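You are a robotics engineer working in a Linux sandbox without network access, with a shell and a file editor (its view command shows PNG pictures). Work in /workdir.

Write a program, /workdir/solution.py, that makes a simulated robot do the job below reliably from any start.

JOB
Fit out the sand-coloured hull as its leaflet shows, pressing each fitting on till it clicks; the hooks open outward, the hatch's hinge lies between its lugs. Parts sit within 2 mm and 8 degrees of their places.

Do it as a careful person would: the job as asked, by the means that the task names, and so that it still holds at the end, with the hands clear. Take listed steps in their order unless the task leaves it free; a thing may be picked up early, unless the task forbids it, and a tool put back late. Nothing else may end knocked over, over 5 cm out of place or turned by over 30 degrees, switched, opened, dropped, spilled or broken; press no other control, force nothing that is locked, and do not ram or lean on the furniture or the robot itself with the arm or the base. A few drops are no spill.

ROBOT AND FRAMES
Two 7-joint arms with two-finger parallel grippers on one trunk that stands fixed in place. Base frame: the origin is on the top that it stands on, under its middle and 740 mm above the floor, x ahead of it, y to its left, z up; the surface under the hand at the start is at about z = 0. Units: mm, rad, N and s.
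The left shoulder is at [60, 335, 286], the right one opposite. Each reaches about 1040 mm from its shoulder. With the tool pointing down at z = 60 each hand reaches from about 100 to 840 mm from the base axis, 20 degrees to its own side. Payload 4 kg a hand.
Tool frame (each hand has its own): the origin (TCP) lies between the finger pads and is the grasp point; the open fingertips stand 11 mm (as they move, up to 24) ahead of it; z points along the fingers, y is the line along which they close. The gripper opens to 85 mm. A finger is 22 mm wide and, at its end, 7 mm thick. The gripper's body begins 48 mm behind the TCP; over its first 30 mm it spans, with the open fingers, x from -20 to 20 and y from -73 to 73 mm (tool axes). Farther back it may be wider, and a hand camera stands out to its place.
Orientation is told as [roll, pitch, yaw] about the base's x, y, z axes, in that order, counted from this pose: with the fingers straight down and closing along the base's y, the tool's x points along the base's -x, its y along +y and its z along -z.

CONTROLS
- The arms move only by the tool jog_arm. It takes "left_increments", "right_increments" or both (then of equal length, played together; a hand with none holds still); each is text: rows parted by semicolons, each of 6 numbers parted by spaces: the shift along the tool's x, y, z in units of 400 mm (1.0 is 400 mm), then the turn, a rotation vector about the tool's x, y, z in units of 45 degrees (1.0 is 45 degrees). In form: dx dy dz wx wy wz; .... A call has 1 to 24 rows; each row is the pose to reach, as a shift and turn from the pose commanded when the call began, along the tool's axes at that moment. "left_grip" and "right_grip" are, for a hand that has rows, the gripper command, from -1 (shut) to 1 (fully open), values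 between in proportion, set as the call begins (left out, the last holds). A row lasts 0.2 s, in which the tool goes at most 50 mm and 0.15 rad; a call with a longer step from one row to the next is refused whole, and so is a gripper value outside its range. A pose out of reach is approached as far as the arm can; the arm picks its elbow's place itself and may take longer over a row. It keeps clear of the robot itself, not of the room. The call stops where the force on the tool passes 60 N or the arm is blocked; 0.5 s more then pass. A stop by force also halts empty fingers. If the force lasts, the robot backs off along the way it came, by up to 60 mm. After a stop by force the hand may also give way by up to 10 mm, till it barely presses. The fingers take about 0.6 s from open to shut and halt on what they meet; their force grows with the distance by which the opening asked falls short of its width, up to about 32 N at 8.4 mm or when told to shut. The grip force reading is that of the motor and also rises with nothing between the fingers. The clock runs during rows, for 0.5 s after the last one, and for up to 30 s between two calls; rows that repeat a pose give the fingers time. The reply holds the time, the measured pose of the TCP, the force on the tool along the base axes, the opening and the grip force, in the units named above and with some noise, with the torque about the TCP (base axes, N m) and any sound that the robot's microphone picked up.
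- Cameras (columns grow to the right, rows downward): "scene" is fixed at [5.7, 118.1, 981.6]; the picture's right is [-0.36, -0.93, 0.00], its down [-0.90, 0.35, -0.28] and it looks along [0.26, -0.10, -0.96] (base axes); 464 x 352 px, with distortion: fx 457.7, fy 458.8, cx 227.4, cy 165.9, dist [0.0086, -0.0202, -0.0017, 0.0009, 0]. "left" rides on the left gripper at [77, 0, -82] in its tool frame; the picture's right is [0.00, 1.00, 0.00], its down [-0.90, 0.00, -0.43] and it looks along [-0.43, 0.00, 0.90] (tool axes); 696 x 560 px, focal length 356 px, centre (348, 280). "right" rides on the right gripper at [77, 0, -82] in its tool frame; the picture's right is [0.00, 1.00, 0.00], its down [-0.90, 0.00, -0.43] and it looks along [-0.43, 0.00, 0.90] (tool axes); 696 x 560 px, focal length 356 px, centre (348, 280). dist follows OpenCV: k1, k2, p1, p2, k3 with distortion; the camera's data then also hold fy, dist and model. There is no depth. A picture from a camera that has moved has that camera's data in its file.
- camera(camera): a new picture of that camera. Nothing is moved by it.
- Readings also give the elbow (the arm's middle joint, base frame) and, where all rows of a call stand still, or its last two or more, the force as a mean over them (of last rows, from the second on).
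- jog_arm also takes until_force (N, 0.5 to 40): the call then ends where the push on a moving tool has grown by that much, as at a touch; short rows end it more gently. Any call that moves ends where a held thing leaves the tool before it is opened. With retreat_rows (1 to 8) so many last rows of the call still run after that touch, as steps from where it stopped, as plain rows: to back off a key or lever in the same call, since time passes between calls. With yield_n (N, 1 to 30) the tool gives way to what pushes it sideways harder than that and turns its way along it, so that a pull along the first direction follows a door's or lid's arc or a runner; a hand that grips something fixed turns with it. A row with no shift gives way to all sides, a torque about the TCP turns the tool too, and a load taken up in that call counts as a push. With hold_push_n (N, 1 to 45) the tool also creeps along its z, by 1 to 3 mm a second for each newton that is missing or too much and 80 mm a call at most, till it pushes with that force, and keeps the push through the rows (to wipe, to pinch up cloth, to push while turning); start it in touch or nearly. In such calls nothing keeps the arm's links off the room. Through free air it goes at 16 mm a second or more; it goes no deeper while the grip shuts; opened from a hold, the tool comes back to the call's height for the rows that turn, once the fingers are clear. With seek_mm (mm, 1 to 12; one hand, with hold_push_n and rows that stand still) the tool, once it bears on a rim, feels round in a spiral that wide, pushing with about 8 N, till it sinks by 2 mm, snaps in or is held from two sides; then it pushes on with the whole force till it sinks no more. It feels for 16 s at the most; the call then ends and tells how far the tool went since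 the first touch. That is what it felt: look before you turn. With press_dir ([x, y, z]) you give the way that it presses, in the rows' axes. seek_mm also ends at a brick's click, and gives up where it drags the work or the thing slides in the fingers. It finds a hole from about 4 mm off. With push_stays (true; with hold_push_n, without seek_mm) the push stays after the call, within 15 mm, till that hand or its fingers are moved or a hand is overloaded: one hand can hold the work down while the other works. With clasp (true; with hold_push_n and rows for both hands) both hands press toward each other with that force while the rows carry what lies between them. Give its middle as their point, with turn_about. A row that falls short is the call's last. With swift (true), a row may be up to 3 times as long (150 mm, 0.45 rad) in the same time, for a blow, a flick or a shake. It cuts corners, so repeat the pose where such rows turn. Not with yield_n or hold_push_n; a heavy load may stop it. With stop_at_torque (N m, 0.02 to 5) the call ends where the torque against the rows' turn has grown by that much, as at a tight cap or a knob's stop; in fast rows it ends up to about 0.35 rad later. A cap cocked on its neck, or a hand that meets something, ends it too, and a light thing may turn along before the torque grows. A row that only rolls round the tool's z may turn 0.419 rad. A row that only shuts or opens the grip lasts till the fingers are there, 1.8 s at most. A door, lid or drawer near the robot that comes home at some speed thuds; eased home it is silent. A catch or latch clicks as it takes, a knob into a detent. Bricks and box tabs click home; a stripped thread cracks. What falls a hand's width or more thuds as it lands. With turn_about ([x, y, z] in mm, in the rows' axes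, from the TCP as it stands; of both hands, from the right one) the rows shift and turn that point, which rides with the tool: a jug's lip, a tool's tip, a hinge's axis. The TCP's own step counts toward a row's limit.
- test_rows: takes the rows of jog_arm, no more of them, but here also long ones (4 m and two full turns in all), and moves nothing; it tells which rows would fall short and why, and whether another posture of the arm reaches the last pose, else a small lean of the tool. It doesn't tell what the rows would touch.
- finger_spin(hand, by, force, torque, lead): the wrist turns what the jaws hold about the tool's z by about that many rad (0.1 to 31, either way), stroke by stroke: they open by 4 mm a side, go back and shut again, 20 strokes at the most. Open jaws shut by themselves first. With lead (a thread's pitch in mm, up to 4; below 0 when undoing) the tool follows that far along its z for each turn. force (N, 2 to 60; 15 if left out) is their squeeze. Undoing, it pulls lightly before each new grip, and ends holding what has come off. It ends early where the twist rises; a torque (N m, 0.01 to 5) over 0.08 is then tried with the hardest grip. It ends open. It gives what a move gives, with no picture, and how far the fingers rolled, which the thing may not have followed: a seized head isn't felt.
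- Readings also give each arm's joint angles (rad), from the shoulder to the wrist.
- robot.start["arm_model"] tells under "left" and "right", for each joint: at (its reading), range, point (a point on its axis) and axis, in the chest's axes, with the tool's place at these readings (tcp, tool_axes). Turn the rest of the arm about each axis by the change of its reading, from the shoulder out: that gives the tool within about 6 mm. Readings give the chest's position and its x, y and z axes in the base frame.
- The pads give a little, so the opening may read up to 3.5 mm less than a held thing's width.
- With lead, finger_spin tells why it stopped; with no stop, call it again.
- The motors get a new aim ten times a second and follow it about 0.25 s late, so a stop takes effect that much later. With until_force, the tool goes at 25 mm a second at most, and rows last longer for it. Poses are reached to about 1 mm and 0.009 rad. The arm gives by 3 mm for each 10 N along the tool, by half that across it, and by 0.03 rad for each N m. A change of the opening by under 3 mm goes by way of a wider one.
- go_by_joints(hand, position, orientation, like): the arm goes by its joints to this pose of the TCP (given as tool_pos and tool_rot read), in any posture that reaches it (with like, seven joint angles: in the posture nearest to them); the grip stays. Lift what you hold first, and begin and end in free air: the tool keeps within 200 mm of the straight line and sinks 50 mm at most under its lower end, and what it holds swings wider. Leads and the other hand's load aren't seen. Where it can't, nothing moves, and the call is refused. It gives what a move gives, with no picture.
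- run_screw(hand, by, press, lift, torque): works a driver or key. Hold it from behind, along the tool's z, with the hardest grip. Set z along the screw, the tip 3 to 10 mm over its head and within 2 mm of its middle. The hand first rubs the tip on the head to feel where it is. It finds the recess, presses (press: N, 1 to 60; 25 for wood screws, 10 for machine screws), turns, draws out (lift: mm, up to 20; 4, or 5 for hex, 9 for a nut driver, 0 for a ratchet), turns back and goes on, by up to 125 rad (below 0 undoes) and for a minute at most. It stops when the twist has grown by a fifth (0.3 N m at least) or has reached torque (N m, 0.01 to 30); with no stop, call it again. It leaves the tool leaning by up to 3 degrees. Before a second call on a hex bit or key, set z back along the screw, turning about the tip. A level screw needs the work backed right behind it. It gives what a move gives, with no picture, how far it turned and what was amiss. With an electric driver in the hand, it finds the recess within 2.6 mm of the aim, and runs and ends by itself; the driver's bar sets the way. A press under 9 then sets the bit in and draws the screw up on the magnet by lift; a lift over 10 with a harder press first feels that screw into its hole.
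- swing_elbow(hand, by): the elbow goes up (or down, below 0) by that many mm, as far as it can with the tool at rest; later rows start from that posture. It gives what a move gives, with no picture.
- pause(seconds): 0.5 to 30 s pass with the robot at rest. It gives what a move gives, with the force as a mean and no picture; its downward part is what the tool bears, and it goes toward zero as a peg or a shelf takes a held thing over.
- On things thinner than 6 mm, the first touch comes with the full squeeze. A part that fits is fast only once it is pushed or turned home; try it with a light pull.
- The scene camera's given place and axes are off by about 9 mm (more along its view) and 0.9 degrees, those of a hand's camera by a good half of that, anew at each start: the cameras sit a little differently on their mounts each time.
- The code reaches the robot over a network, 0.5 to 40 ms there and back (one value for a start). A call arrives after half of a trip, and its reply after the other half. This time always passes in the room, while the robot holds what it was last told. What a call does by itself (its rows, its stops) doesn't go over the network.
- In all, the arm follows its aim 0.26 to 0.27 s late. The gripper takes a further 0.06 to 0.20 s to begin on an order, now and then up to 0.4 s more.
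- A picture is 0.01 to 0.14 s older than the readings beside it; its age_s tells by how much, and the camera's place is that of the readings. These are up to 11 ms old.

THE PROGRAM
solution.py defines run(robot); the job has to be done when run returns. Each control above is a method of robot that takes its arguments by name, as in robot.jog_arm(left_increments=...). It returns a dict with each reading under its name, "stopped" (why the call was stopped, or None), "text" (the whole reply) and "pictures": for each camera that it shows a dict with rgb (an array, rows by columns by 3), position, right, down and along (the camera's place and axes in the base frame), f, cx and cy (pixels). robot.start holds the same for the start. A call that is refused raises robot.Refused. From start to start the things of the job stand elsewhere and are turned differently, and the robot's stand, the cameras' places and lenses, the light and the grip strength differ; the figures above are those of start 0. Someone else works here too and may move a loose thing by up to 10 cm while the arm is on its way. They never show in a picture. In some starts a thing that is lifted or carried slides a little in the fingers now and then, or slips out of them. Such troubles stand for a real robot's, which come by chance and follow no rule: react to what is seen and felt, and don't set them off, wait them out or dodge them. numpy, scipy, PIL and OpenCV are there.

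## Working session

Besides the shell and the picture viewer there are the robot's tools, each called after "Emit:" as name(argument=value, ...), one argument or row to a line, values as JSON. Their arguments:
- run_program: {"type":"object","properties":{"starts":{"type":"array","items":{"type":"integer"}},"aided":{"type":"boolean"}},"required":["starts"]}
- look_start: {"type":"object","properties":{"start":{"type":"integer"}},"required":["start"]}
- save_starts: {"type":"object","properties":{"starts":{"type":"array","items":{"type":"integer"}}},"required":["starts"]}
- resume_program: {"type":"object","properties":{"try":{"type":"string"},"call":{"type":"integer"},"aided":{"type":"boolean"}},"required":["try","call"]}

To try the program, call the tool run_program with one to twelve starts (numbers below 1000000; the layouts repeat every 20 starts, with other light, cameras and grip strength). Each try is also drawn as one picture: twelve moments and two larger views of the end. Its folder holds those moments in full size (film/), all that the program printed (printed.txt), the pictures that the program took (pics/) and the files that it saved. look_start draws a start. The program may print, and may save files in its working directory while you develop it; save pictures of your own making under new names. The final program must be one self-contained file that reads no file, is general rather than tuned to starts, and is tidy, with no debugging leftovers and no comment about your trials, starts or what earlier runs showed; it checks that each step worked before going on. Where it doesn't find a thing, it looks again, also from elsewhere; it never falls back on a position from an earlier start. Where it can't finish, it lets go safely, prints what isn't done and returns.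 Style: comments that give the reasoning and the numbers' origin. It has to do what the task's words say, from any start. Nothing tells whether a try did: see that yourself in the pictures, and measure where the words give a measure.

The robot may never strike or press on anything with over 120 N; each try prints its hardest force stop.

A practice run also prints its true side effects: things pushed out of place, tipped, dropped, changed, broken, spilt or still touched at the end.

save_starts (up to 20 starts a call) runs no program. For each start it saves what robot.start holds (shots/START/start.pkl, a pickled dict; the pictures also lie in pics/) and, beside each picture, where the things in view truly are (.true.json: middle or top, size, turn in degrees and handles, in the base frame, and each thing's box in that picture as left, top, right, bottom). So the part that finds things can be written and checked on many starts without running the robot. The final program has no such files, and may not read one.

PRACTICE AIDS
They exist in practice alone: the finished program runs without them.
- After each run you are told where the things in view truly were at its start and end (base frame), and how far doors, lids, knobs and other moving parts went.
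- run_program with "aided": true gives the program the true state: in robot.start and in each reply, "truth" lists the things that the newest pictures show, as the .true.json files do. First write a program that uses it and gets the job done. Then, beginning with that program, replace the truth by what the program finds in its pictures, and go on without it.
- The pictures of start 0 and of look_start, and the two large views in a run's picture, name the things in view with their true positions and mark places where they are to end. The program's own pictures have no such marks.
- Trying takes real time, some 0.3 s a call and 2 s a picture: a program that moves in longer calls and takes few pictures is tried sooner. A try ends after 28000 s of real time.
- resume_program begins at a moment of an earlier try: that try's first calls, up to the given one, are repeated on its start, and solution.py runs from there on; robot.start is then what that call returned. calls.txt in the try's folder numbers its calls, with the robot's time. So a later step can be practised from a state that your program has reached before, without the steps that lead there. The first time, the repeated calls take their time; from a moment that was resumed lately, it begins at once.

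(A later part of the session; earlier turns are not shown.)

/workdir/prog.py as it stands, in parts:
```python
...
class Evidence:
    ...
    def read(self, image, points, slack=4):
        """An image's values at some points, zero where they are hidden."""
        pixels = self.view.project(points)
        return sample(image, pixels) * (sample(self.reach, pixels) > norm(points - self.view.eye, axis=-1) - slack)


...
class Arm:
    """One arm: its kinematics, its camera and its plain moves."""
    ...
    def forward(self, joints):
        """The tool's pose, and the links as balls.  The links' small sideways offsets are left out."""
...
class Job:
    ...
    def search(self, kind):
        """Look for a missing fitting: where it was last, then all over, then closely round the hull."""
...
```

```bash
cd /workdir && cat src/c_vision.py
```

```text
# --------------------------------------------------------------------- vision

TABLE_TINT = np.float32([0.84, 1, 1.12])  # the table's blue beside a neutral white
BLUR = 0.3  # pixels by which a soft lens lets the bright side of an edge eat into the dark one

# Which colours a known solid may show, so that they are no sign of a loose fitting.
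SHOWS = {"green": ("green", "dark"), "dark": ("dark",), "red": ("red",), "sand": ("sand", "dark"),
         "lit sand": ("sand",), "pin": ("dark",), "white": ("white",), "metal": ("white",), "table": (), "finger": ("dark", "green"),
         "any": ("green", "dark", "red", "white", "sand")}


def contrast(colour, r, g, b):
    """Measures of which one falls by about one from a paint to what usually lies behind it."""
    total = r + g + b + 0.2
    darkness, redness, greenness = -np.log(b + 0.05), (r - g) / total, (g - b) / total
    return np.array({"dark": [darkness, -6 * redness],  # against the table, against shaded sand
                     "green": [darkness, -6 * redness], 
                     "green on dark": [darkness, -darkness, -6 * redness, 6 * greenness],
                     "red": [3 * redness], "pin": [3 * (b - r)]}.get(colour, [3 * (r - b)]))


def sample(image, pixels):
    """Interpolated values at (..., 2) pixels; zero outside the picture."""
    rows = np.float32(pixels).reshape(-1, 2)
    rows = np.vstack([rows, np.zeros((1024 - len(rows) % 1024, 2), np.float32)]).reshape(-1, 1024, 2)
    values = cv2.remap(image, rows, None, cv2.INTER_LINEAR).reshape(-1, *image.shape[2:])
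    return values[:pixels.size // 2].reshape(pixels.shape[:-1] + image.shape[2:])


class Camera:
    """What is known of one hand camera: its given place on the tool, its mounting error, its white balance."""

    def __init__(self):
        self.given, self.mount, self.tint, self.calibrated = None, np.eye(4), TABLE_TINT, False

    def balanced(self, rgb):
        """The picture scaled so that the table has its true tint and a brightness of one."""
        pixels = rgb[::4, ::4].reshape(-1, 3) + 1
        bright = pixels[pixels[:, 1] > 0.55 * np.percentile(pixels[:, 1], 90)]
        blueness = bright[:, 2] / bright[:, 0]
        table = np.median(bright[blueness > 0.93 * np.percentile(blueness, 95)], 0)
        if table[2] > 1.15 * table[0]:  # else no table is in view, and the last tint holds
            self.tint = table / table[1]
        return rgb * np.float32(TABLE_TINT / self.tint / table[1])


class View:
    """One picture: where it was taken from, and how well each pixel matches each colour."""

    def __init__(self, picture, camera, tool, opening):
        # A picture's own place and the tool's reading scatter apart by half a millimetre.  Going by
        # the tool alone keeps what is seen in the same frame as what the arm is told.
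        if camera.given is None:
            axes = Rotation.from_matrix(np.c_[picture["right"], picture["down"], picture["along"]]).as_matrix()
            camera.given = inverse(tool) @ frame(picture["position"], axes)
        self.camera, self.given = camera, tool @ camera.given
        self.focal, self.centre = picture["f"], np.array([picture["cx"], picture["cy"]])
        self.fingers = [solid.moved(tool) for solid in finger_solids(opening)]
        self.image = cv2.GaussianBlur(camera.balanced(np.float32(picture["rgb"])), (0, 0), 0.7)
        r, g, b = cv2.split(self.image)
        light = (r + g + b) / 3
        redder, bluer = (r - g) / (light + 0.06), (b - g) / (light + 0.06)
        warm = redder - bluer
        # Thresholds lie midway between the kit's paints and the table, lit or in shade.
        red = ramp(redder + bluer, 0.18, 0.32) * ramp(redder, 0.1, 0.2)  # glare pales it, but it keeps this hue
        green = ramp(bluer, -0.1, -0.2) * ramp(redder, 0.02, -0.06)
        sand = ramp(warm, 0.17, 0.3) * ramp(redder, 0, 0.06) * (1 - red)
        dark = ramp(light + abs(warm), 0.66, 0.5) * (1 - np.maximum.reduce([red, green, sand]))
        dark = np.maximum(dark, ramp(light, 0.2, 0.14) * (1 - red - green))  # black mirrors the hull's tint
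        white = ramp(light, 0.6, 0.75) * ramp(abs(warm - 0.04), 0.2, 0.12)
        table = ramp(warm, -0.14, -0.2) * ramp(light, 0.45, 0.6)
        self.colour = dict(red=red, green=green, sand=sand, dark=dark, white=white, table=table)
        self.black = ramp(light, 0.38, 0.26)  # darker than grey metal or white in shade
        self.blends = {}

    def likeness(self, colours):
        if colours not in self.blends:
            self.blends[colours] = np.minimum(sum(self.colour[c] for c in colours), 1)
        return self.blends[colours]

    @property
    def pose(self):
        return self.given @ self.camera.mount

    @property
    def eye(self):
        return self.pose[:3, 3]

    def project(self, points):
        local = apply(inverse(self.pose), points)
        return local[..., :2] / np.maximum(local[..., 2:], 1) * self.focal + self.centre

    def rays(self, pixels):
        return unit(np.c_[(pixels - self.centre) / self.focal, np.ones(len(pixels))]) @ self.pose[:3, :3].T

    def shows(self, pixels, margin=3):
        size = np.array(self.image.shape[1::-1])
        return ((pixels >= margin) & (pixels < size - 1 - margin)).all(-1)


def outline(shape, pose, view, others):
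    """The visible points of a thing's outline, with their pixels, outward normals and colours."""
    sight = shape.spots - apply(inverse(pose), view.eye)
    rim = np.flatnonzero((sight * shape.face1).sum(1) * (sight * shape.face2).sum(1) < 0)
    rim = rim[view.shows(view.project(apply(pose, shape.spots[rim])), 6)]
    points = apply(pose, shape.spots[rim])
    pixels, depth = view.project(points), norm(sight[rim], axis=1)
    normals = np.cross(sight[rim], shape.along[rim])
    normals *= np.sign((normals * (shape.face1 + shape.face2)[rim]).sum(1))[:, None]
    normals = unit((normals @ pose[:3, :3].T @ view.pose[:3, :3])[:, :2])
    # An edge counts if its own colour lies just inside it, and another one behind it just outside.
    solids = shape.at(pose) + others + view.fingers
    colours = np.array([s.colour for s in solids] + ["none"])
    own = colours[shape.owner[rim]]
    probes = pixels + normals * np.array([-2, -0.4, 0.4, 2])[:, None, None]
    reach, met = (a.reshape(4, -1) for a in cast(solids, view.eye, view.rays(probes.reshape(-1, 2))))
    inside = (colours[met] == own) & (met < len(shape.solids))
    outside = (colours[met] != own) & (colours[met] != "finger") & ((reach > depth - 2) | (own == "pin"))
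    keep = inside[:2].all(0) & outside[2:].all(0)
    own = np.where((own == "green") & np.isin(colours[met[3]], ("dark", "metal")), "green on dark", own)
    return points[keep], pixels[keep], normals[keep], own[keep]


def edge_offsets(view, pixels, normals, colours, reach):
    """How far along each normal the picture's edge lies, in pixels; NaN where there is none."""
    steps = np.arange(-reach - 2.5, reach + 2.6, 0.5)
    line = pixels[:, None] + normals[:, None] * steps[:, None]
    profile = sample(view.image, line)
    leaving = np.zeros((len(line), len(steps) - 8))
    for colour in set(colours):
        these = colours == colour
        level = contrast(colour, *np.moveaxis(profile[these], 2, 0))
        inside = 1 if colour == "pin" else sample(view.likeness(SHOWS[colour.split()[0]]), line[these, :-8])
        leaving[these] = np.minimum((level[..., :-8] - level[..., 8:]).max(0), 1) * np.sqrt(inside)
    slope = norm(profile[:, 6:-2] - profile[:, 2:-6], axis=2)
    before, here, after, leaving = slope[:, :-2], slope[:, 1:-1], slope[:, 2:], leaving[:, 1:-1]
    # The steepest place of a change from the thing's colour to another, the nearer the better.
    merit = ((here >= before) & (here > after) & (leaving > 0.2)) * np.sqrt(here) * leaving
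    best = (merit * np.exp(-(steps[5:-5] / reach) ** 2)).argmax(1)
    a, b, c, merit = (v[np.arange(len(best)), best] for v in (before, here, after, merit))
    return np.where(merit > 0, steps[5:-5][best] + 0.25 * (a - c) / np.minimum(a - 2 * b + c, -1e-9), np.nan)


def freedom(shift, spin, axes=np.eye(3), pivot=np.zeros(3)):
    """A pose's likely errors as columns: mm along, and degrees about, axes through a pivot beside its origin."""
    modes = np.kron(np.eye(2), axes) * np.r_[np.broadcast_to(shift, 3), np.broadcast_to(spin, 3) * DEG]
    modes[:3, 3:] = np.cross(pivot, modes[3:, 3:].T).T
    return modes


def refine(shape, prior, modes, views, others, reaches=(6, 4, 3, 2), calibrate=None):
    """Lay a shape's outline on the pictures' edges.

    The pose may leave `prior` along the columns of `modes`; the mount of the camera
    `calibrate` is fitted with it.  Returns the pose and the share of the visible
    outline that then lies on an edge.
    """
    pose, count = prior, modes.shape[1]
    mount_modes = freedom(6, 0.6)  # as the robot's data sheet gives the mounting error
    state = np.zeros(count + 7)  # the pose, the mount, and how far blur shifts all edges outward
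    if calibrate:
        state[count:-1] = np.linalg.solve(mount_modes, difference(calibrate.mount, np.eye(4)))
    for reach in reaches:
        slopes, offsets = [np.zeros((0, len(state)))], [np.zeros(0)]
        for view in views:
            points, pixels, normals, colours = outline(shape, pose, view, others)
            if len(points):
                # How each edge point moves along its normal, in pixels, as the thing or the camera moves.
                axes, sight = view.pose[:3, :3], points - view.eye
                tilt = -((pixels - view.centre) * normals).sum(1) / view.focal
                push = np.c_[normals, tilt] @ axes.T * (view.focal / (sight @ axes[:, 2]))[:, None]
                by_thing = np.c_[push, np.cross(points - pose[:3, 3], push)] @ modes
                by_mount = -np.c_[push @ axes, np.cross(sight, push) @ axes] @ mount_modes
                by_blur = np.where(colours == "pin", -BLUR, BLUR)  # pins are the dark side of the hull's edges
                slopes.append(np.c_[by_thing, by_mount * (view.camera is calibrate), by_blur])
                offsets.append(edge_offsets(view, pixels, normals, colours, reach) - by_blur * state[-1])
        slopes, offsets = np.vstack(slopes), np.concatenate(offsets)
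        expected, found = len(offsets), np.isfinite(offsets)
        slopes, offsets = slopes[found], offsets[found]
        step = np.zeros(len(state))
        for scale in (reach / 2, reach / 3, reach / 4, reach / 4):
            # Stray edges lose their weight.  Neighbours err alike, so each counts as good to a pixel only.
            weighted = slopes.T / (1 + ((offsets - slopes @ step) / scale) ** 2)
            step = np.linalg.solve(weighted @ slopes + np.eye(len(state)), weighted @ offsets - state)
        state += step
        pose = nudged(prior, modes @ state[:count])
        if calibrate:
            calibrate.mount = nudged(np.eye(4), mount_modes @ state[count:-1])
    return pose, (abs(offsets - slopes @ step) < 1).sum() / (expected + 10)


class Evidence:
    """What a view shows beyond the things already known."""

    def __init__(self, view, known):
        self.view = view
        height, width = view.image.shape[:2]
        rows, columns = np.arange(1, height, 3), np.arange(1, width, 3)
        self.rays = view.rays(grid(rows, columns)[:, ::-1]).reshape(len(rows), len(columns), 3)
        self.reach = np.full((height, width), 5000, np.float32)
        self.fresh = {colour: view.colour[colour].copy() for colour in SHOWS["any"]}
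        self.explain(known + view.fingers)

    def explain(self, solids):
        """Take these solids as known from now on."""
        def spread(values):  # to full size, and 3 px wider for the models' errors
            small = cv2.dilate(np.float32(values).reshape(self.rays.shape[:2]), np.ones((3, 3)))
            return cv2.resize(small, self.reach.shape[::-1], interpolation=cv2.INTER_NEAREST)

        reach, met = cast(solids, self.view.eye, self.rays.reshape(-1, 3))
        self.reach = np.minimum(self.reach, -spread(-np.minimum(reach, 5000)))
        self.counted = {}
        surface = self.rays * np.minimum(reach, 5000).reshape(*self.rays.shape[:2], 1)
        level = abs(unit(np.cross(*np.gradient(surface, axis=(0, 1))))[..., 2].ravel()) > 0.9
        names = np.array([solid.colour for solid in solids] + ["table"])[met]
        names = np.where(level & (names == "sand"), "lit sand", names)
        for colour, fresh in self.fresh.items():
            fresh *= 1 - spread(np.isin(names, [name for name in SHOWS if colour in SHOWS[name]]))
        self.fresh["dark"] *= 1 - spread(np.isin(names, ("metal", "white"))) * (1 - self.view.black)

    def votes(self, colours):
        """Per pixel: +1 for these colours unexplained, -1 for other colours, 0 if it cannot be told."""
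        if colours not in self.counted:
            self.counted[colours] = np.minimum(sum(self.fresh[c] for c in colours), 1) + self.view.likeness(colours) - 1
        return self.counted[colours]

    def read(self, image, points, slack=4):
        """An image's values at some points, zero where they are hidden."""
        pixels = self.view.project(points)
        return sample(image, pixels) * (sample(self.reach, pixels) > norm(points - self.view.eye, axis=-1) - slack)


def find_slab(evidence, colour, size, height, area, cover=(), before=None):
    """The pose of a level rectangle of one colour and the share of it seen, from a plan of the area.

    Colours that may `cover` it count neither way.  A pose known `before` stands
    unless another one explains clearly more.
    """
    cell = 3.0
    xs, ys, offsets = np.arange(*area[0], cell), np.arange(*area[1], cell), np.arange(-55, 56) * cell

    def votes(points):
        return np.float32(np.clip(sum(e.read(e.votes((colour,)) + e.view.likeness(cover), points) for e in evidence), -1, 1))

    def stencil(angle):  # the rectangle counts for the colour, a rim round it against
        beyond = (abs(grid(offsets, offsets) @ turn(Z * angle)[:2, :2]) - np.array(size) / 2).max(1)
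        return np.float32(((beyond < 0) - 0.5 * ((beyond > 0) & (beyond < 8))) / (beyond < 0).sum())

    plan, options = votes(grid(xs, ys, [height])).reshape(len(xs), -1), []
    for angle in np.arange(-90, 90, 3) * DEG:
        score = cv2.filter2D(plan, -1, stencil(angle).reshape(len(offsets), -1), borderType=cv2.BORDER_CONSTANT)
        i, j = np.unravel_index(score.argmax(), score.shape)
        options.append((frame((xs[i], ys[j], 0), turn(Z * angle)), score[i, j]))
    best = max(options, key=lambda option: option[1])
    if before is not None:
        seen = votes(apply(before, grid(offsets, offsets, [height]))) @ stencil(0)
        if seen > -0.2 and best[1] < max(seen + 0.1, 0.45):
            return before, 1.0
    return best


def sightings(evidence, area):
    """Places over the area where the views agree on a fitting's colours, the plainest first."""
    cell = 3.0  # below the flap's thickness, so that none slips between the cells
    axes = [np.arange(*area[0], cell), np.arange(*area[1], cell), np.arange(2, 90, cell)]
    points = grid(*axes)
    yes, no = np.zeros((2, len(points)), np.int8)
    for e in evidence:
        for some in np.array_split(np.flatnonzero(no < 2), 16):  # in portions, to spare memory
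            vote = e.read(e.votes(("green", "red", "dark")), points[some])
            yes[some] += vote > 0.4
            no[some] += vote < -0.6
    taken = (yes >= 2 + 2 * no) & (no < 2)
    density = ndimage.gaussian_filter(np.float32(taken).reshape([len(a) for a in axes]), 5 / cell, mode="constant")
    peaks = np.flatnonzero((density == ndimage.maximum_filter(density, 7)) & (density > 0.08))
    places = []
    for peak in peaks[np.argsort(-density.ravel()[peaks])]:
        lump = points[taken]
        place = points[peak]
        for _ in range(3):  # slide to the middle of the lump
            place = lump[norm(lump - place, axis=1) < 20].mean(0)
        places.append(place)
    return places


def apart(turns, axes, others):
    """The angles between one orientation of a fitting and others, if some turns of it count as the same."""
    traces = [((axes @ same[:3, :3]) * others).sum((-2, -1)) for same in turns]
    return np.arccos(np.clip((np.max(traces, 0) - 1) / 2, -1, 1))


def lookalikes(kind):
    return [flip @ twin for flip in kind.flips for twin in kind.twins]


@functools.cache
def orientations(kind):
    """Outlines a fitting may have: each face, edge or corner of a cube down, turned in steps of 15 degrees."""
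    kept, same = np.eye(3)[None], lookalikes(kind)
    for down in sorted(grid(*[[-1, 0, 1]] * 3), key=norm)[1:]:
        for yaw in np.arange(0, 360, 15) * DEG:
            axes = turn(Z * yaw) @ aligned(unit(down), -Z)
            if apart(same, axes, kept).min() > 10 * DEG:
                kept = np.vstack([kept, axes[None]])
    return kept


def guesses(kind, place, evidence):
    """Rough poses near a place, best first, each with the area (mm2) that its silhouettes explain."""
    shape, axes = kind.shape, orientations(kind)
    cell = (shape.radius + 1) / 16  # each silhouette is drawn on 33 x 33 cells
    shifts = grid(*[np.arange(-12, 12.1, 2)] * 3)
    play = int(21 / cell) + 1  # the longest of these shifts, in cells
    span = np.arange(-16 - play, 17 + play) * cell
    score = np.zeros((len(axes), len(shifts)), np.float32)
    for e in evidence:
        sight = place - e.view.eye
        basis = aligned(Z, unit(sight))
        patch = e.read(e.votes(kind.colours), place + grid(span, span) @ basis[:, :2].T, shape.radius)
        windows = np.lib.stride_tricks.sliding_window_view(np.float32(patch).reshape(len(span), -1), (33, 33))
        drawn = np.zeros((len(axes), 33, 33), np.uint8)
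        for solid in shape.solids:
            local = (solid.corners - shape.middle) @ axes.swapaxes(1, 2) @ basis
            flat = local[..., 1::-1] / (1 + local[..., 2:] / norm(sight)) / cell + 16
            for canvas, corners in zip(drawn, np.ascontiguousarray(flat * 16, np.int32)):
                cv2.fillConvexPoly(canvas, cv2.convexHull(corners), 1, shift=4)
        overlap = np.float32(drawn).reshape(len(axes), -1) @ windows.reshape(-1, 33 * 33).T
        i, j = np.rint(shifts @ basis[:, :2] / cell).astype(int).T + play
        score += overlap[:, i * (2 * play + 1) + j] * cell ** 2
    score *= np.where(abs(axes[:, 2]).max(1) > 0.99, 1, 0.93)[:, None]  # things mostly lie on a face
    best, poses = score.max(1), []
    while len(poses) < 5 and best.max() > max(0.8 * score.max(), 0):
        i = best.argmax()
        poses.append((best[i], frame(place + shifts[score[i].argmax()] - axes[i] @ shape.middle, axes[i])))
        best[apart(lookalikes(kind), axes[i], axes) < 28 * DEG] = 0
    return poses


def covered(kind, pose, view, others):
    """The pixels, one to a square millimetre, at which a fitting should be in sight."""
    middle = apply(pose, kind.shape.middle)
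    span = np.arange(-kind.shape.radius, kind.shape.radius)
    points = middle + grid(span, span) @ aligned(Z, unit(middle - view.eye))[:, :2].T
    met = cast(kind.shape.at(pose) + others + view.fingers, view.eye, unit(points - view.eye))[1]
    pixels = view.project(points[(met >= 0) & (met < len(kind.shape.solids))])
    return pixels[view.shows(pixels)]


def agreement(kind, pose, views, others):
    """The share of a fitting's place that shows its colours; a glimpse of it counts for little."""
    like = np.concatenate([sample(v.likeness(kind.colours), covered(kind, pose, v, others)) for v in views])
    return (like.sum() + 50) / (len(like) + 50)


def markings(kind, pose, views, others):
    """From -1 to 1: how well the holes and straps that should be in sight agree with the pictures."""
    if not kind.marks:
        return 0
    spots, normals, steps, dark = (np.array(column, float) for column in zip(*kind.marks))
    points = apply(pose, [spots, spots + steps, spots - steps])
    total, weight = 0, 0.5
    for view in views:
        sight, pixels = points - view.eye, view.project(points)
        reach = cast(others + view.fingers, view.eye, unit(sight).reshape(-1, 3))[0].reshape(3, -1)
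        facing = -(unit(sight[0]) * (normals @ pose[:3, :3].T)).sum(1)
        trust = np.maximum(facing - 0.2, 0) * (view.shows(pixels) & (reach > norm(sight, axis=2))).all(0)
        mark, *ground = sample(view.image, pixels)[..., 1]
        total += trust @ (dark * (2 * ramp(mark / (np.min(ground, 0) + 0.01), 0.97, 0.75) - 1))
        weight += trust.sum()
    return total / weight


def settled(kind, pose):
    """The pose in which a fitting lies squarely on the table, if it nearly does; else None."""
    down = min(kind.stands, key=lambda direction: pose[2, :3] @ direction)
    lying, middle = kind.lying(down), apply(pose, kind.shape.middle)
    if pose[2, :3] @ unit(down) > -np.cos(15 * DEG) or abs(middle[2] - apply(lying, kind.shape.middle)[2]) > 3:
        return None
    return frame(middle * [1, 1, 0], aligned(pose[:3, :3] @ down, -Z) @ pose[:3, :3] @ lying[:3, :3].T) @ lying


def possible(kind, pose, others):
    """Whether a fitting rests on something and is not sunk in it; a foot in its socket is a quarter of it."""
    points = apply(pose, kind.cloud[:, :3])
    gaps = np.min([solid.distance(points) for solid in [*others, TABLE] if solid.colour != "any"], 0)
    return gaps.min() < 5 and (gaps < -1.5).mean() < 0.35


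def recognise(kinds, place, evidence, others):
    """The (kind, pose) that best explains what the views show at a place, or None."""
    near = place + grid(*[[-4, 0, 4]] * 3)
    evidence = [e for e in evidence if e.read(e.votes(("green", "red", "dark")), near).max() > 0.4]
    evidence = sorted(evidence, key=lambda e: norm(e.view.eye - place))[:4]
    views = [e.view for e in evidence]
    if len(views) < 2:
        return None
    share = {c: np.mean([e.read(e.fresh[c], near) for e in evidence]) for c in ("green", "red", "dark")}
    shown = {c for c in share if share[c] > 0.12 * sum(share.values())}
    rough = [(area, kind, pose) for kind in kinds
             if kind.colours[0] in shown or kind is WHEEL and "dark" in shown  # its tyre may be all that shows
             for area, pose in guesses(kind, place, evidence)]

    def tried(kind, pose, shift, spin, reaches):
        """(merit, kind, pose): the area explained, weighted by how well edges and marks agree.  Upright wins a tie."""
        for _ in range(2):  # a half-way fit gets a second go from where it has come to
            modes = freedom(shift, spin, pivot=pose[:3, :3] @ kind.shape.middle)
            pose, matched = refine(kind.shape, pose, modes, views, others, reaches)
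            if not 0.35 < matched < 0.65:
                break
        votes = np.concatenate([sample(e.votes(kind.colours), covered(kind, pose, e.view, others)) for e in evidence])
        # Before dark parts of the hull its colours tell little; then its edges have to fit all the better.
        if matched < 0.5 or votes.sum() < max(0.9 - matched, 0.15) * len(votes) or not possible(kind, pose, others):
            return 0, kind, pose
        weight = (0.5 + matched) * (1 + 0.25 * markings(kind, pose, views, others)) * (1 + 0.03 * pose[2, 2])
        return votes.sum() * weight, kind, pose

    def best(options):
        return max(options, key=lambda option: option[0], default=(0, None, None))

    options = [tried(kind, pose, 4, 10, (8, 6, 4, 3, 2)) for area, kind, pose in rough
               if area > 0.7 * max(r[0] for r in rough)]
    merit, kind, pose = best(options)
    if merit == 0:
        return None
    for flip in kind.flips:
        options.append(tried(kind, pose @ flip, 1.5, 4, (4, 3, 2)))
        square = settled(kind, options[-1][2])
        if square is not None:  # a thing is far likelier to lie squarely than a little askew
            merit, _, square = tried(kind, square, (1.5, 1.5, 0.1), (0.1, 0.1, 4), (4, 3, 2))
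            options.append((1.12 * merit, kind, square))
    return best(options)[1:]
```

```bash
cd /workdir && cat lean.py; echo ------; cat lean2.py; echo ------; cat sim.py; echo -----; cat harness.py; python3 lean.py 2>&1 | tail -40; ls runs | tail -30; nproc; free -g
```

```text
import re,glob,numpy as np
for d in sorted(glob.glob('runs/0[1-9]*')):
    try: R=open(d+'/replies.txt').read();T=open(d+'/trace.txt').read()
    except Exception: continue
    h=re.search(r'study.*?hull \[(.*?)\]',T)
    if not h: continue
    hull=np.array(h[1].split(),float);best=None
    for blk in re.split(r'\n(?=#\d+ )','\n'+R):
        m=re.match(r'#(\d+) (\w+)',blk);e=re.search(r'left_elbow: (.*)',blk)
        if not m or not e: continue
        el=np.array(eval(e[1]));q=re.search(r'left_joint angles: (.*)',blk)[1]
        if 'leant' in blk: print(d[5:],m[1],m[2],'hull',hull[:2].round(),'elbow',el,q,re.search(r'the \w+ [\w ]+ leant.*',blk)[0][4:60])
        elif el[0]>200 and (best is None or el[1]>best[1]): best=el
    print('   free',d[5:],hull[:2].round(),best)
------
import re,glob,numpy as np
np.set_printoptions(suppress=True,precision=2,linewidth=200)
rows=[];drift=[]
from prog import *
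A=Arm(None,'left')
for d in sorted(glob.glob('runs/0[1-9]*')):
    try: R=open(d+'/replies.txt').read();T=open(d+'/trace.txt').read()
    except Exception: continue
    h=re.search(r'study.*?hull \[(.*?)\]',T)
    if not h: continue
    hull=np.array(h[1].split(),float);planned=None
    for blk in re.split(r'\n(?=#\d+ )','\n'+R):
        m=re.match(r'#(\d+) (\w+) (.*)',blk);e=re.search(r'left_elbow: (.*)',blk)
        if not m or not e or 'left' not in m[3] or m[2]=='camera': continue
        el=np.array(eval(e[1]));q=np.array(eval(re.search(r'left_joint angles: (.*)',blk)[1]))
        l=re.search(r"'like': (\[.*?\])",m[3])
        if l: planned=A.forward(np.array(eval(l[1])))[1][3,:3]
        rows.append([*el,el[1]-hull[1],'leant' in blk,*q[:4],*(el-A.forward(q)[1][3,:3])])
        if planned is not None: drift.append([m[2]=='jog_arm',el[1]-planned[1]])
r=np.array(rows);print(r[np.argsort(-r[:,3])][:40])
dr=np.array(drift)
for k in (0,1): print(k,np.percentile(dr[dr[:,0]==k,1],[0,.1,1,50,99,99.9,100]))
------
# offline planning test: sim.py seed mode layouts...   mode: 0 plain, 1 moved, 2 dropped
from dev import *
import types
def layout(s):
    T=[]
    for c in ('scene','left','right'):
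        for t in json.load(open(f'shots/{s}/pics/000_{c}.true.json'))['things']:
            if not any(u['name']==t['name'] and norm(np.subtract(u['centre'],t['centre']))<3 for u in T): T.append(t)
    hull=[t for t in T if 'sand-col' in t['name']][0];hull=frame([*hull['centre'][:2],0])
    fl=[t for t in T if 'flap' in t['name']];rk=[t for t in T if 'fittings rack' in t['name']]
    yaw=(fl[0]['yaw']+90)*DEG
    rack=frame([*rk[0]['centre'][:2],0],about_z(yaw)) if rk else frame([*(np.array(max(fl,key=lambda t:t['centre'][1])['centre'])-90*about_z(yaw)@Y)[:2],0],about_z(yaw))
    things=[Thing(FLAP,rack@frame([0,y,8],about_z(-np.pi/2))) for y in (-18,18,54,90)]
    for k in KINDS[:5]:
        for t in T:
            if t['name']=='large '+k.name:
                R=about_z(t['yaw']*DEG)
                if t['tilt']>20: p=frame([*t['centre'][:2],0],R)@k.lying(Y+.07*Z if t['centre'][2]<9 else -X)
                else: p=frame(np.array(t['centre'])-R@k.shape.middle,R);p[2,3]=8 if p[2,3]>5 else 0
                things.append(Thing(k,p))
    return hull,rack,things
class Bot:
    class Refused(Exception): pass
    def __init__(s): s.start=pickle.load(open('shots/0/start.pkl','rb'));s.r=dict(s.start);s.n=0;s.width=None
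    def put(s,hand,tool,like):
        arm=s.arm[hand];q=np.array(like)
        if norm(arm.forward(q)[0][:3,3]-tool[:3,3])>1:
            c=arm.station(tool,q)
            if c is None: raise s.Refused('unreachable')
            q=c[1]
        s.r.update({hand+'_tool_pos':tool[:3,3],hand+'_tool_rot':Rotation.from_matrix(tool[:3,:3]@UPRIGHT).as_euler('xyz'),hand+'_joint angles':q})
    def reply(s,text=''): s.n+=1;return dict(s.r,text=text,stopped=None)
    def go_by_joints(s,hand,position,orientation,like):
        s.put(hand,frame(position,Rotation.from_euler('xyz',orientation).as_matrix()@UPRIGHT),like);return s.reply()
    def jog_arm(s,**a):
        hand='left' if 'left_increments' in a else 'right';arm=s.arm[hand];row=np.array(a[hand+'_increments'].split(';')[-1].split(),float)[:3]*400
        if 'hold_push_n' in a: s.put(hand,raised(arm.tool,-9),arm.joints);return s.reply('heard: snap')
        if hand+'_grip' in a:
            w=(a[hand+'_grip']+1)/2*85;s.r[hand+'_grip_width']=s.width if s.width and w<s.width else w
        if (arm.tool@frame(row))[2,3]<5: row*=0
        try: s.put(hand,arm.tool@frame(row),arm.joints)
        except s.Refused: pass
        return s.reply()
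prog.refine=lambda shape,prior,*a,**k:(prior,1.0)
prog.agreement=lambda *a:1.0
Arm.view=lambda a:types.SimpleNamespace(eye=apply(a.tool,EYE))
def place(j,thing,rng,near,spread,downs):
    others=Obstacles([s for s in j.solids(thing)])
    while True:
        spread+=.3;k=thing.kind;p=frame([*(near[:2]+rng.uniform(-spread,spread,2)),0],about_z(rng.uniform(0,7)))@k.lying(downs[rng.integers(len(downs))])
        if others.gap(carried(p,k.cloud))>1 and p[0,3]>30: thing.pose=p;return
class J(Job):
    def study(s,v,a): pass
    def find_hull(s): pass
    def calibrate(s,arm):
        n=sum(len(s.look(arm,apply(s.hull,[0,y,45]),210,az)) for y,az in ((-130, (-90, -170)), (0, (180,)), (130, (170, 90)), (-60, (70,))))
        arm.camera.calibrated=True;s.cradled=s.hull;s.leaflet=leaflet(100,0,(-260,260))
        if n<6: s.log.append('cal %s %d'%(arm.hand,n))
    def measure(s,arm): pass
    def let_go(s,arm,spare):
        t=super().let_go(arm,spare);t.pose=raised(t.pose,max(0,-apply(t.pose,t.kind.shape.corners)[:,2].min()));return t
    def sits(s,*a): return True
    def pick(s,thing,tr):
        s.link.robot.width=tr.width
        try: super().pick(thing,tr)
        except Setback:
            if thing not in s.loose: s.loose.append(thing)
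            raise
        finally: s.link.robot.width=None
        s.picks+=1
        if s.mode==2 and s.rng.random()<.4 and not s.dropped:
            s.dropped=True;a,b=thing.middle,tr.place.pose[:3,3];place(s,thing,s.rng,a+(b-a)*s.rng.random(),70,thing.kind.stands);s.loose.append(thing);tr.arm.holding=None
            s.log.append('[%s z%.0f at %s]'%(thing.kind.name,thing.pose[2,2],thing.middle[:2].round()));raise Dropped('')
    def attempt(s,k,seat):
        try: return super().attempt(k,seat)
        except Setback as e:
            if not isinstance(e,Dropped): s.log.append('%s:%s'%(k.name[-5:],e))
            raise
    def fit(s,n):
        s.dropped=False;s.picks=0;prog.ATTEMPTS=8
        try: super().fit(n)
        except Setback as e:
            k=STEPS[n][0];t=min([t for t in s.loose if t.kind is k],key=lambda t:norm(t.middle-(s.hull@STEPS[n][1])[:3,3]))
            s.log.append('FAILED %s %s'%(k.name,t.middle.round()));pickle.dump((s.hull,s.rack,[(t.kind.name,t.pose) for t in s.loose],list(s.fitted),n),open('v/fail_%d_%d_%d.pkl'%(s.seed,s.lay,n),'wb'))
            s.loose.remove(t);s.fitted[n]=STEPS[n]
        if s.picks>1+s.dropped: s.log.append('picks %d'%s.picks)
def make(lay,seed,mode):
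    b=Bot();j=J(b);b.arm={a.hand:a for a in j.arms};j.hull,j.rack,j.loose=layout(lay);j.log=[];j.mode=mode;j.rng=np.random.default_rng(seed*100+lay);j.seed,j.lay=seed,lay
    return j
if __name__=='__main__':
  seed,mode=int(sys.argv[1]),int(sys.argv[2])
  for lay in map(int,sys.argv[3:]):
    j=make(lay,seed,mode);t0=time.time()
    if mode==1:
        for t in j.loose:
            if t.pose[2,3]<3 and t.pose[2,2]>.9: place(j,t,j.rng,t.middle,75,[-Z])
    try: j.work()
    except Setback as e: j.log.append('STOP %s'%e)
    print(lay,len(j.fitted),'%.0fs'%(time.time()-t0),j.link.robot.n,[a.hand[0] for a in j.arms if a.camera.calibrated],' | '.join(j.log),flush=True)
-----


# ======================= dev harness (not part of the final program) =======================
import pickle, time, traceback
np.set_printoptions(suppress=True, precision=2, linewidth=200)
LOG = open('trace.txt', 'w')
PICS = open('views.pkl', 'wb')
G = dict(real={}, n=0, truth={}, job=None, t0=time.time(), views=0, last=None)
def say(*a):
    print('[%d]' % G['n'], *a, file=LOG, flush=True)
def dump(*rec):
    pickle.dump(rec, PICS); PICS.flush()
def show(T):
    return '%s z%s x%s' % (T[:3, 3].round(1), T[:3, 2].round(2), T[:3, 0].round(2))
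class Spy:
    def __init__(s, r): s.r = r; s.start = r.start; s.Refused = r.Refused; s.f = open('replies.txt', 'w')
    def __getattr__(s, k):
        def f(**a):
            t = time.time()
            try: r = getattr(s.r, k)(**a)
            except s.Refused as e:
                say('!! refused', k, e, a); raise
            G['n'] += 1; G['real'][k] = G['real'].get(k, 0) + time.time() - t
            s.f.write('#%d %s %s\n%s\n' % (G['n'], k, str(a)[:300], r['text'].split('truth')[0])); s.f.flush()
            if k == 'camera': G['last'] = r.get('truth')
            else:
                for l in r['text'].split('truth')[0].split('\n'):
                    if l and (not l.startswith(('left_', 'right_', 'left j', 'right j', 'time', 'chest', 'hardest', 'stops so', 'head'))): say('   >>', k, l[:200])
            return r
        return f
def wrap(cls, name, before=None, after=None):
    f = getattr(cls, name) if not isinstance(cls, dict) else cls[name]
    def g(*a, **k):
        if before: before(*a, **k)
        t = time.time()
        try: r = f(*a, **k)
        except Setback as e:
            if name in ('attempt', 'work'): say('XX', name, type(e).__name__, e)
            raise
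        except Exception:
            if name == 'attempt': say('XX BUG', traceback.format_exc())
            raise
        if after: after(r, time.time() - t, *a, **k)
        return r
    if isinstance(cls, dict): cls[name] = g
    else: setattr(cls, name, g)
_vinit = View.__init__
def vinit(s, picture, camera, tool, opening):
    _vinit(s, picture, camera, tool, opening)
    s.id = G['views']; G['views'] += 1; s.truth = G['last']; s.call = G['n']
    dump('view', s.id, G['n'], {k: v for k, v in picture.items() if k != 'rgb'}, [a.hand for a in G['job'].arms if a.camera is camera][0], tool, opening, s.truth)
View.__init__ = vinit
def state(j):
    return dict(hull=j.hull, rack=j.rack, loose=[(t.kind.name, t.pose) for t in j.loose], fitted=list(j.fitted),
                mounts={a.hand: a.camera.mount for a in j.arms}, carrying=j.carrying and (j.carrying[0].name, j.carrying[1]))
TRUE_MID = {'hatch cover': [-5, 0, 5.5]}
def err(kind, pose, truth):
    c = apply(pose, TRUE_MID.get(kind.name, kind.shape.middle))
    T = [t for t in truth or [] if kind.name in t['name']]
    if not T: return 'no truth'
    t = min(T, key=lambda t: norm(t['centre'] - c))
    return 'err %s yaw %.0f/%.0f tilt %.0f/%s' % ((c - t['centre']).round(1), np.arctan2(pose[1, 0], pose[0, 0]) / DEG, t['yaw'], np.arccos(np.clip(pose[2, 2], -1, 1)) / DEG, t['tilt'])
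def b_study(j, views, area):
    dump('study', [v.id for v in views], area, state(j)); G['old'] = list(j.loose)
def a_study(r, dt, j, views, area):
    truth = [t for v in views for t in v.truth or []][::-1]
    say('study', [v.id for v in views], '%.1fs' % dt, 'hull', j.hull[:3, 3].round(2), '%.2f' % (np.arctan2(j.hull[1, 0], j.hull[0, 0]) / DEG), 'rack', j.rack is not None and j.rack[:2, 3].round(1), 'n', len(j.loose))
    for t in j.loose:
        if t not in G['old']: say('    +', t.kind.name, t.middle.round(1), err(t.kind, t.pose, truth))
    dump('studied', [v.id for v in views], state(j))
wrap(Job, 'study', b_study, a_study)
wrap(Job, 'calibrate', lambda j, arm: dump('calibrate', G['views'], state(j)), lambda r, dt, j, arm: (say('calibrated', arm.hand, difference(arm.camera.mount, np.eye(4)) * [1, 1, 1, 1e3, 1e3, 1e3], show(j.hull)), dump('calibrated', G['views'], state(j))))
wrap(Job, 'attempt', lambda j, kind, seat: say('== attempt', kind.name, seat[:3, 3], 'setbacks', j.setbacks, 't', j.link.readings['time_s']), lambda r, dt, *a: say('   ->', r))
wrap(Job, 'work')
def a_plan(r, dt, kind, pose, *a):
    if r is None: return say('plan: none %.1fs' % dt)
    t0, t1 = r.pick.pose @ r.grasp, r.place.pose @ r.grasp
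    say('plan %.1fs' % dt, r.arm.hand, 'seat' if r.seat else 'DOWN ' + show(r.place.pose), 'w', r.width, 'tip', apply(r.grasp, Z * tip_lead(r.width)).round(1), 'tilt %.0f/%.0f' % (np.arccos(-t0[2, 2].clip(-1, 1)) / DEG, np.arccos(-t1[2, 2].clip(-1, 1)) / DEG),
        'cam', t1[:3, 0].round(1), 'spare', r.pick.spare, r.place.spare, 'cost %.2f %.2f' % (r.pick.cost, r.place.cost), 'q3', r.pick.joints[2].round(2), r.place.joints[2].round(2))
wrap(globals(), 'plan', None, a_plan)
def b_measure(j, arm): G['held'] = j.carrying[1]; G['hull'] = j.hull; dump('measure', G['views'], state(j))
def a_measure(r, dt, j, arm):
    k, h = j.carrying
    say('   measure', G['views'] - 1, 'w %.1f m %.2f a %.2f' % (arm.opening, G['matched'], G['agree']), difference(h, G['held']) * [1, 1, 1, 57, 57, 57], err(k, arm.tool @ h, G['last']), 'hull', (difference(j.hull, G['hull']) * 1)[:2])
wrap(Job, 'measure', b_measure, a_measure)
def a_push(r, dt, arm, d, f, **k):
    j = G['job']
    say('   push', f, k, 'foot', j.carrying and apply(inverse(j.hull), (arm.tool @ j.carrying[1])[:3, 3]).round(2), 'F', arm.reading('ft_force'))
wrap(Arm, 'push', None, a_push)
wrap(Job, 'sits', lambda j, t, seat, views: dump('sits', [v.id for v in views], t.kind.name, seat, state(j)), lambda r, dt, j, t, seat, views: say('   sits', r, [v.id for v in views][:2], 'm %.2f a %.2f' % (G['matched'], G['agree']), t.kind.name, np.array(j.offset(t, seat)) * [1, 1, 57], err(t.kind, t.pose, [x for v in views for x in v.truth or []])))
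wrap(globals(), 'refine', None, lambda r, dt, shape, *a, **k: shape is not HULL and G.update(matched=r[1]))
wrap(globals(), 'agreement', None, lambda r, dt, *a: G.update(agree=r))
def b_feel(arm, shift, force):
    if force == 4: say('   pickview', G['views'] - 1, 'm %.2f a %.2f' % (G['matched'], G['agree']))
wrap(Arm, 'feel', b_feel)
wrap(Job, 'press', lambda j, t, seat: say('   PRESS', t.kind.name))
wrap(Job, 'search', lambda j, k: say('   SEARCH', k.name, j.last_seen))
_jinit = Job.__init__
def jinit(s, robot): _jinit(s, robot); G['job'] = s
Job.__init__ = jinit
_run = run
def run(robot):
    try: _run(Spy(robot))
    except Exception:
        say(traceback.format_exc()); print(traceback.format_exc()[-600:])
    say('END real %.0f sim %s' % (time.time() - G['t0'], G['job'].link.readings['time_s']), G['job'].link.sounds, {k: round(v) for k, v in G['real'].items()})
wrap(Job, 'drag', lambda j, t: say('   DRAG', t.kind.name, t.middle.round(1)), lambda r, dt, j, t: say('   dragged to', j.last_seen.round(1), '%.0fs' % dt))
wrap(Job, 'review', None, lambda r, dt, j, seat: say('   reviewed', difference(j.hull, j.cradled) * [1, 1, 1, 57, 57, 57]))
   free 021_start12 [415.  64.] [331.6 369.4 608.9]
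   free 021_start13 [415. 164.] [256.3 394.4 649.9]
   free 021_start15 [415.  64.] [264.3 363.  654.6]
   free 021_start16 [315.  64.] [202.3 354.7 682.1]
   free 021_start2 [415. 115.] [321.9 385.  610.8]
   free 021_start3 [415.  65.] [249.6 342.8 660.5]
   free 021_start6 [415.  64.] [205.3 325.2 681.3]
   free 021_start7 [415.  64.] [203.  325.3 681.2]
   free 023_start13 [414. 164.] [392.4 466.3 503. ]
024_start14 1190 go_by_joints hull [415.  64.] elbow [249.3 363.7 659.4] [-0.14, 0.478, -0.33, 2.009, 0.276, 0.66, 2.716] left upper arm leant on something, up to 46 N
   free 024_start14 [415.  64.] [249.3 363.7 659.4]
024_start17 2226 go_by_joints hull [415.  64.] elbow [272.9 376.5 645.9] [-0.19, 0.552, -0.457, 2.061, 0.419, 0.618, 2.59] left upper arm leant on something, up to 25 N
024_start17 2227 jog_arm hull [415.  64.] elbow [299.3 371.5 629.8] [-0.148, 0.623, -0.396, 2.091, 0.483, 0.517, 2.532] left upper arm leant on something, up to 24 N
024_start17 2229 jog_arm hull [415.  64.] elbow [299.4 378.1 626.4] [-0.168, 0.627, -0.4, 2.087, 0.494, 0.517, 2.555] left upper arm leant on something, up to 85 N
024_start17 2230 jog_arm hull [415.  64.] elbow [290.6 363.6 635.4] [-0.115, 0.595, -0.346, 2.079, 0.382, 0.534, 2.66] left upper arm leant on something, up to 65 N
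   free 024_start17 [415.  64.] [301.9 368.4 630.5]
024_start6 413 jog_arm hull [415.  64.] elbow [246.7 377.4 656.2] [-0.208, 0.483, -0.11, 2.403, 0.204, 0.257, 1.501] left upper arm leant on something, up to 62 N
024_start6 414 jog_arm hull [415.  64.] elbow [237.6 366.  662.7] [-0.171, 0.447, -0.127, 2.398, 0.19, 0.302, 1.468] left upper arm leant on something, up to 66 N
024_start6 1148 jog_arm hull [415.  64.] elbow [305.  365.6 626.7] [-0.12, 0.63, -0.356, 1.969, 0.372, 0.604, 2.672] left upper arm leant on something, up to 87 N
   free 024_start6 [415.  64.] [281.5 372.4 638.9]
   free 024_start7 [415.  64.] [264.  366.4 651.4]
   free 024_start8 [415.  64.] [218.6 359.3 676. ]
024_start9 1279 go_by_joints hull [415.  65.] elbow [258.1 363.7 654.6] [-0.133, 0.504, -0.335, 1.901, 0.286, 0.719, 2.505] left upper arm leant on something, up to 55 N
   free 024_start9 [415.  65.] [258.1 363.7 654.6]
   free 025_start101 [415. 115.] [276.5 376.7 642.9]
   free 025_start102 [415. 115.] [251.4 404.5 652.8]
   free 025_start103 [415.  64.] [213.1 335.1 678.2]
   free 025_start110 [415. 264.] [219.6 460.3 656.2]
   free 025_start111 [415.  64.] [381.5 351.5 557.8]
   free 025_start118 [415.  64.] [221.  359.1 673.7]
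   free 028_start104 [415.  64.] [240.8 240.2 654.8]
   free 028_start105 [415.  64.] [202.  301.4 680.1]
   free 028_start107 [415.  65.] [201.8 342.5 682.1]
028_start112 341 go_by_joints hull [415.  65.] elbow [313.9 361.3 621.2] [-0.098, 0.656, -0.407, 2.08, -0.576, 0.84, 2.597] left upper arm leant on something, up to 70 N
028_start112 537 go_by_joints hull [415.  65.] elbow [316.9 377.8 615.7] [-0.161, 0.677, -0.494, 2.08, -0.531, 0.803, 2.52] left upper arm leant on something, up to 63 N
028_start112 538 jog_arm hull [415.  65.] elbow [316.9 377.8 615.7] [-0.162, 0.677, -0.494, 2.082, -0.531, 0.801, 2.52] left upper arm leant on something, up to 6 N
028_start112 539 go_by_joints hull [415.  65.] elbow [258.7 189.7 630.2] [0.639, 0.618, -0.007, 1.436, 0.124, 1.381, 0.361] left upper arm leant on something, up to 6 N
   free 028_start112 [415.  65.] [313.9 361.3 621.2]
   free 028_start130 [415. 264.] [206.3 466.7 655.7]
   free 028_start138 [415.  64.] [233.6 283.2 666.7]
021_start12
021_start13
021_start15
021_start16
021_start2
021_start3
021_start6
021_start7
022_start5
023_start13
024_start14
024_start17
024_start6
024_start7
024_start8
024_start9
025_start101
025_start102
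025_start103
025_start110
025_start111
025_start118
026_start118
027_start118
028_start104
028_start105
028_start107
028_start112
028_start130
028_start138
2
               total        used        free      shared  buff/cache   available
Mem:               3           0           3           0           0           3
Swap:              0           0           0
```

```bash
cd /workdir && cat > lean3.py <<'EOF'
import re,glob,numpy as np
np.set_printoptions(suppress=True,precision=2,linewidth=200)
from prog import *
A=Arm(None,'left')
rows=[]
for d in sorted(glob.glob('runs/02[1-9]*')):
    try: R=open(d+'/replies.txt').read();T=open(d+'/trace.txt').read()
    except Exception: continue
    h=re.search(r'study.*?hull \[(.*?)\]',T)
    if not h: continue
    hull=np.array(h[1].split(),float);prev=None;pq=None
    for blk in re.split(r'\n(?=#\d+ )','\n'+R):
        m=re.match(r'#(\d+) (\w+) (.*)',blk);e=re.search(r'left_elbow: (.*)',blk)
        if not m or not e or 'left' not in m[3] or m[2]=='camera': continue
        el=np.array(eval(e[1]));q=np.array(eval(re.search(r'left_joint angles: (.*)',blk)[1]))
        if m[2]=='jog_arm' and prev is not None:
            rows.append((el[1]-prev[1],d[5:],m[1],'jog',prev,el,pq,q,m[3][-60:]))
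        l=re.search(r"'like': (\[.*?\])",m[3])
        if l:
            lk=np.array(eval(l[1]));pl=A.forward(lk)[1][3,:3]
            rows.append((el[1]-pl[1]-5.5,d[5:],m[1],'go',pl,el,lk,q,''))
        prev=el;pq=q
for k in ('jog','go'):
    rr=sorted([r for r in rows if r[3]==k],key=lambda r:-r[0])
    print(k,len(rr),np.percentile([r[0] for r in rr],[0,1,10,50,90,99,99.9,100]))
    for r in rr[:14]: print('%.0f'%r[0],*r[1:])
EOF
python3 lean3.py
```

```text
jog 2075 [-40.   -26.68  -7.6    0.     2.3   19.76  48.33 136.2 ]
136 028_start130 66 jog [ 71.4 177.6 675.8] [ 71.8 313.8 704.3] [ 1.55  0.39 -1.04  2.21  0.59  1.19 -0.83] [ 1.26  0.06 -1.15  1.95  0.33  1.48 -0.36]  0 0 0;-0.06402 -0.10872 -0.28972 0 0 0', 'until_force': 10}
70 025_start110 91 jog [-268.4  410.5  536.5] [-138.4  480.3  629.7] [-2.88  0.92  1.15  2.43 -0.43  0.69 -0.46] [-2.44  0.61  1.77  2.21  0.02  1.23 -0.55] 5 0 0 0;0.08229 -0.25410 -0.35593 0 0 0', 'until_force': 10}
50 025_start110 62 jog [-138.7  374.6  655.2] [ -2.9 424.2 691.1] [-2.87  0.49  1.17  2.48 -0.03  0.65 -0.96] [-2.05  0.26  1.98  2.24  0.21  1.19 -1.06] 6 0 0 0;0.08079 -0.11995 -0.28853 0 0 0', 'until_force': 10}
32 024_start7 1948 jog [154.5 101.8 625.8] [132.8 134.2 650.8] [ 1.2   0.62  0.28  2.1  -0.33  0.47 -2.7 ] [ 1.26  0.52  0.35  2.06 -0.28  0.61 -2.75] 625 0 0 0;0.00022 0.00135 -0.11249 0 0 0', 'until_force': 8}
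32 028_start130 346 jog [183.  434.9 674.4] [206.3 466.7 655.7] [-0.68  0.4  -0.01  2.42 -0.38  0.5  -0.54] [-0.72  0.5  -0.07  2.45 -0.45  0.36 -0.48] ements': '0.00240 -0.00090 0.06912 0 0 0', 'until_force': 4}
31 028_start130 476 jog [180.4 435.6 676.2] [197.6 466.8 661. ] [-0.71  0.39  0.03  2.38 -0.35  0.53 -0.53] [-0.74  0.48 -0.01  2.42 -0.41  0.41 -0.48] ments': '-0.00044 -0.00115 0.06941 0 0 0', 'until_force': 4}
30 024_start7 215 jog [437.6 314.2 476. ] [471.2 344.  368. ] [ 0.07  1.12 -0.8   2.37  1.76 -0.14  0.03] [-0.01  1.38 -1.04  2.35  1.85  0.2  -0.04] ements': '-0.00147 0.00095 0.06731 0 0 0', 'until_force': 4}
28 025_start110 473 jog [174.4 425.4 679.8] [198.2 453.2 663.5] [-0.66  0.36  0.04  2.43 -0.33  0.46  2.47] [-0.7   0.46 -0.03  2.46 -0.39  0.33  2.52] ements': '-0.00057 0.00091 0.06833 0 0 0', 'until_force': 4}
28 025_start110 519 jog [169.4 444.1 673.7] [189.8 471.7 662.6] [-0.78  0.39  0.01  2.37 -0.26  0.5  -0.64] [-0.8   0.47 -0.03  2.4  -0.3   0.38 -0.61] ments': '-0.00228 -0.00144 0.06989 0 0 0', 'until_force': 4}
27 023_start13 66 jog [300.3 329.8 629.1] [311.5 356.4 622.4] [ 0.02  0.61  0.01  2.   -0.01  0.53  0.  ] [-0.08  0.65  0.01  1.92 -0.    0.57  0.09] 14 0 0 0;0.05590 -0.09763 0.00028 0 0 0', 'until_force': 10}
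26 025_start110 427 jog [185.1 432.  676.5] [211.4 458.1 658.2] [-0.66  0.39  0.01  2.43 -0.4   0.49 -0.54] [-0.69  0.49 -0.05  2.46 -0.47  0.36 -0.48] ements': '0.00104 -0.00031 0.06930 0 0 0', 'until_force': 4}
26 028_start105 111 jog [197.6 115.2 620.3] [189.6 140.9 642.1] [ 1.01  0.66 -0.03  1.84  0.03  0.65  0.99] [ 1.    0.57 -0.04  1.8   0.04  0.77  0.99] 25 0 0 0;0.00022 -0.00011 -0.11250 0 0 0', 'until_force': 8}
25 024_start7 1524 jog [304.2 331.1 632.9] [312.9 356.2 620.7] [ 0.02  0.62 -0.37  1.95  0.36  0.63  2.52] [-0.08  0.66 -0.38  1.87  0.37  0.68  2.62] 6 0 0 0;-0.07979 0.07931 -0.00032 0 0 0', 'until_force': 10}
25 021_start2 1509 jog [248.6 322.  661.1] [256.3 346.6 657.8] [ 0.06  0.46  0.02  2.3  -0.39  0.4  -1.26] [-0.08  0.48 -0.09  2.34 -0.5   0.32 -1.17] 34, 0.000990354879136901, 0.9903545490185868], 'seek_mm': 3}
go 5760 [-43.13 -13.81  -5.61  -1.29   6.72  24.41  34.69 112.77]
113 021_start16 484 go [205.09  39.93 553.91] [269.3 158.2 604.7] [ 1.11  0.88 -0.    1.29  0.16  1.33  0.39] [ 0.71  0.71 -0.47  1.68  0.4   0.87  0.22] 
113 021_start16 485 go [205.09  39.93 553.91] [269.9 158.1 608.6] [ 1.11  0.88 -0.    1.29  0.16  1.33  0.39] [ 0.71  0.72 -0.47  1.67  0.4   0.87  0.22] 
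113 021_start16 486 go [205.09  39.93 553.91] [269.9 158.1 608.6] [ 1.11  0.88 -0.    1.29  0.16  1.33  0.39] [ 0.71  0.71 -0.47  1.67  0.4   0.87  0.22] 
41 025_start111 337 go [185.28 153.51 646.67] [175.9 200.2 669.3] [0.95 0.54 0.   2.46 0.5  0.15 1.2 ] [ 0.87  0.43 -0.1   2.44  0.41  0.28  1.29] 
39 028_start104 58 go [163.16 140.07 646.85] [150.1 184.5 669.1] [ 1.07  0.54  0.    2.45 -0.    0.16  1.15] [ 1.04  0.43 -0.03  2.42  0.05  0.28  1.1 ] 
35 025_start103 297 go [210.73 225.62 664.56] [188.5 266.5 682.7] [0.61 0.45 0.   2.47 0.02 0.22 0.97] [ 0.5   0.35 -0.12  2.43  0.12  0.36  0.87] 
34 024_start14 352 go [170.2  117.02 631.59] [173.1 157.  653.3] [ 1.09  0.61  0.    2.43 -0.1   0.46 -0.03] [ 1.01  0.52 -0.09  2.38  0.    0.59 -0.14] 
34 025_start118 492 go [210.3  217.17 662.3 ] [190. 257. 676.] [0.64 0.46 0.   2.42 0.01 0.26 0.78] [ 0.56  0.36 -0.1   2.39  0.1   0.39  0.7 ] 
33 025_start111 474 go [219.73 237.47 663.95] [192.9 276.3 680.9] [0.53 0.45 0.   2.45 0.06 0.24 1.  ] [ 0.42  0.35 -0.12  2.41  0.15  0.38  0.91] 
33 024_start14 914 go [208.39 217.83 663.25] [186.9 256.6 680.1] [ 0.65  0.46  0.    2.44 -0.09  0.24  1.26] [ 0.56  0.36 -0.1   2.41  0.03  0.37  1.14] 
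32 024_start17 2186 go [197.79 181.75 654.73] [181.8 219.6 669.5] [0.82 0.5  0.   2.45 0.64 0.4  0.28] [ 0.77  0.41 -0.09  2.41  0.55  0.53  0.37] 
32 025_start111 137 go [140.8  121.73 642.4 ] [136.8 159.4 660. ] [ 1.2   0.56  0.    2.37  0.    0.22 -0.79] [ 1.18  0.46 -0.02  2.34  0.02  0.34 -0.81] 
31 024_start6 457 go [165.22 136.85 644.54] [158.3 173.7 664.3] [ 1.07  0.55 -0.07  2.27 -0.08  0.32  1.57] [ 1.04  0.46 -0.1   2.24 -0.04  0.43  1.52] 
31 025_start101 94 go [274.62 221.6  631.14] [259.3 258.3 653.1] [ 0.47  0.61  0.    2.41 -0.24  0.47 -0.08] [ 0.38  0.52 -0.1   2.36 -0.11  0.59 -0.22] 
```

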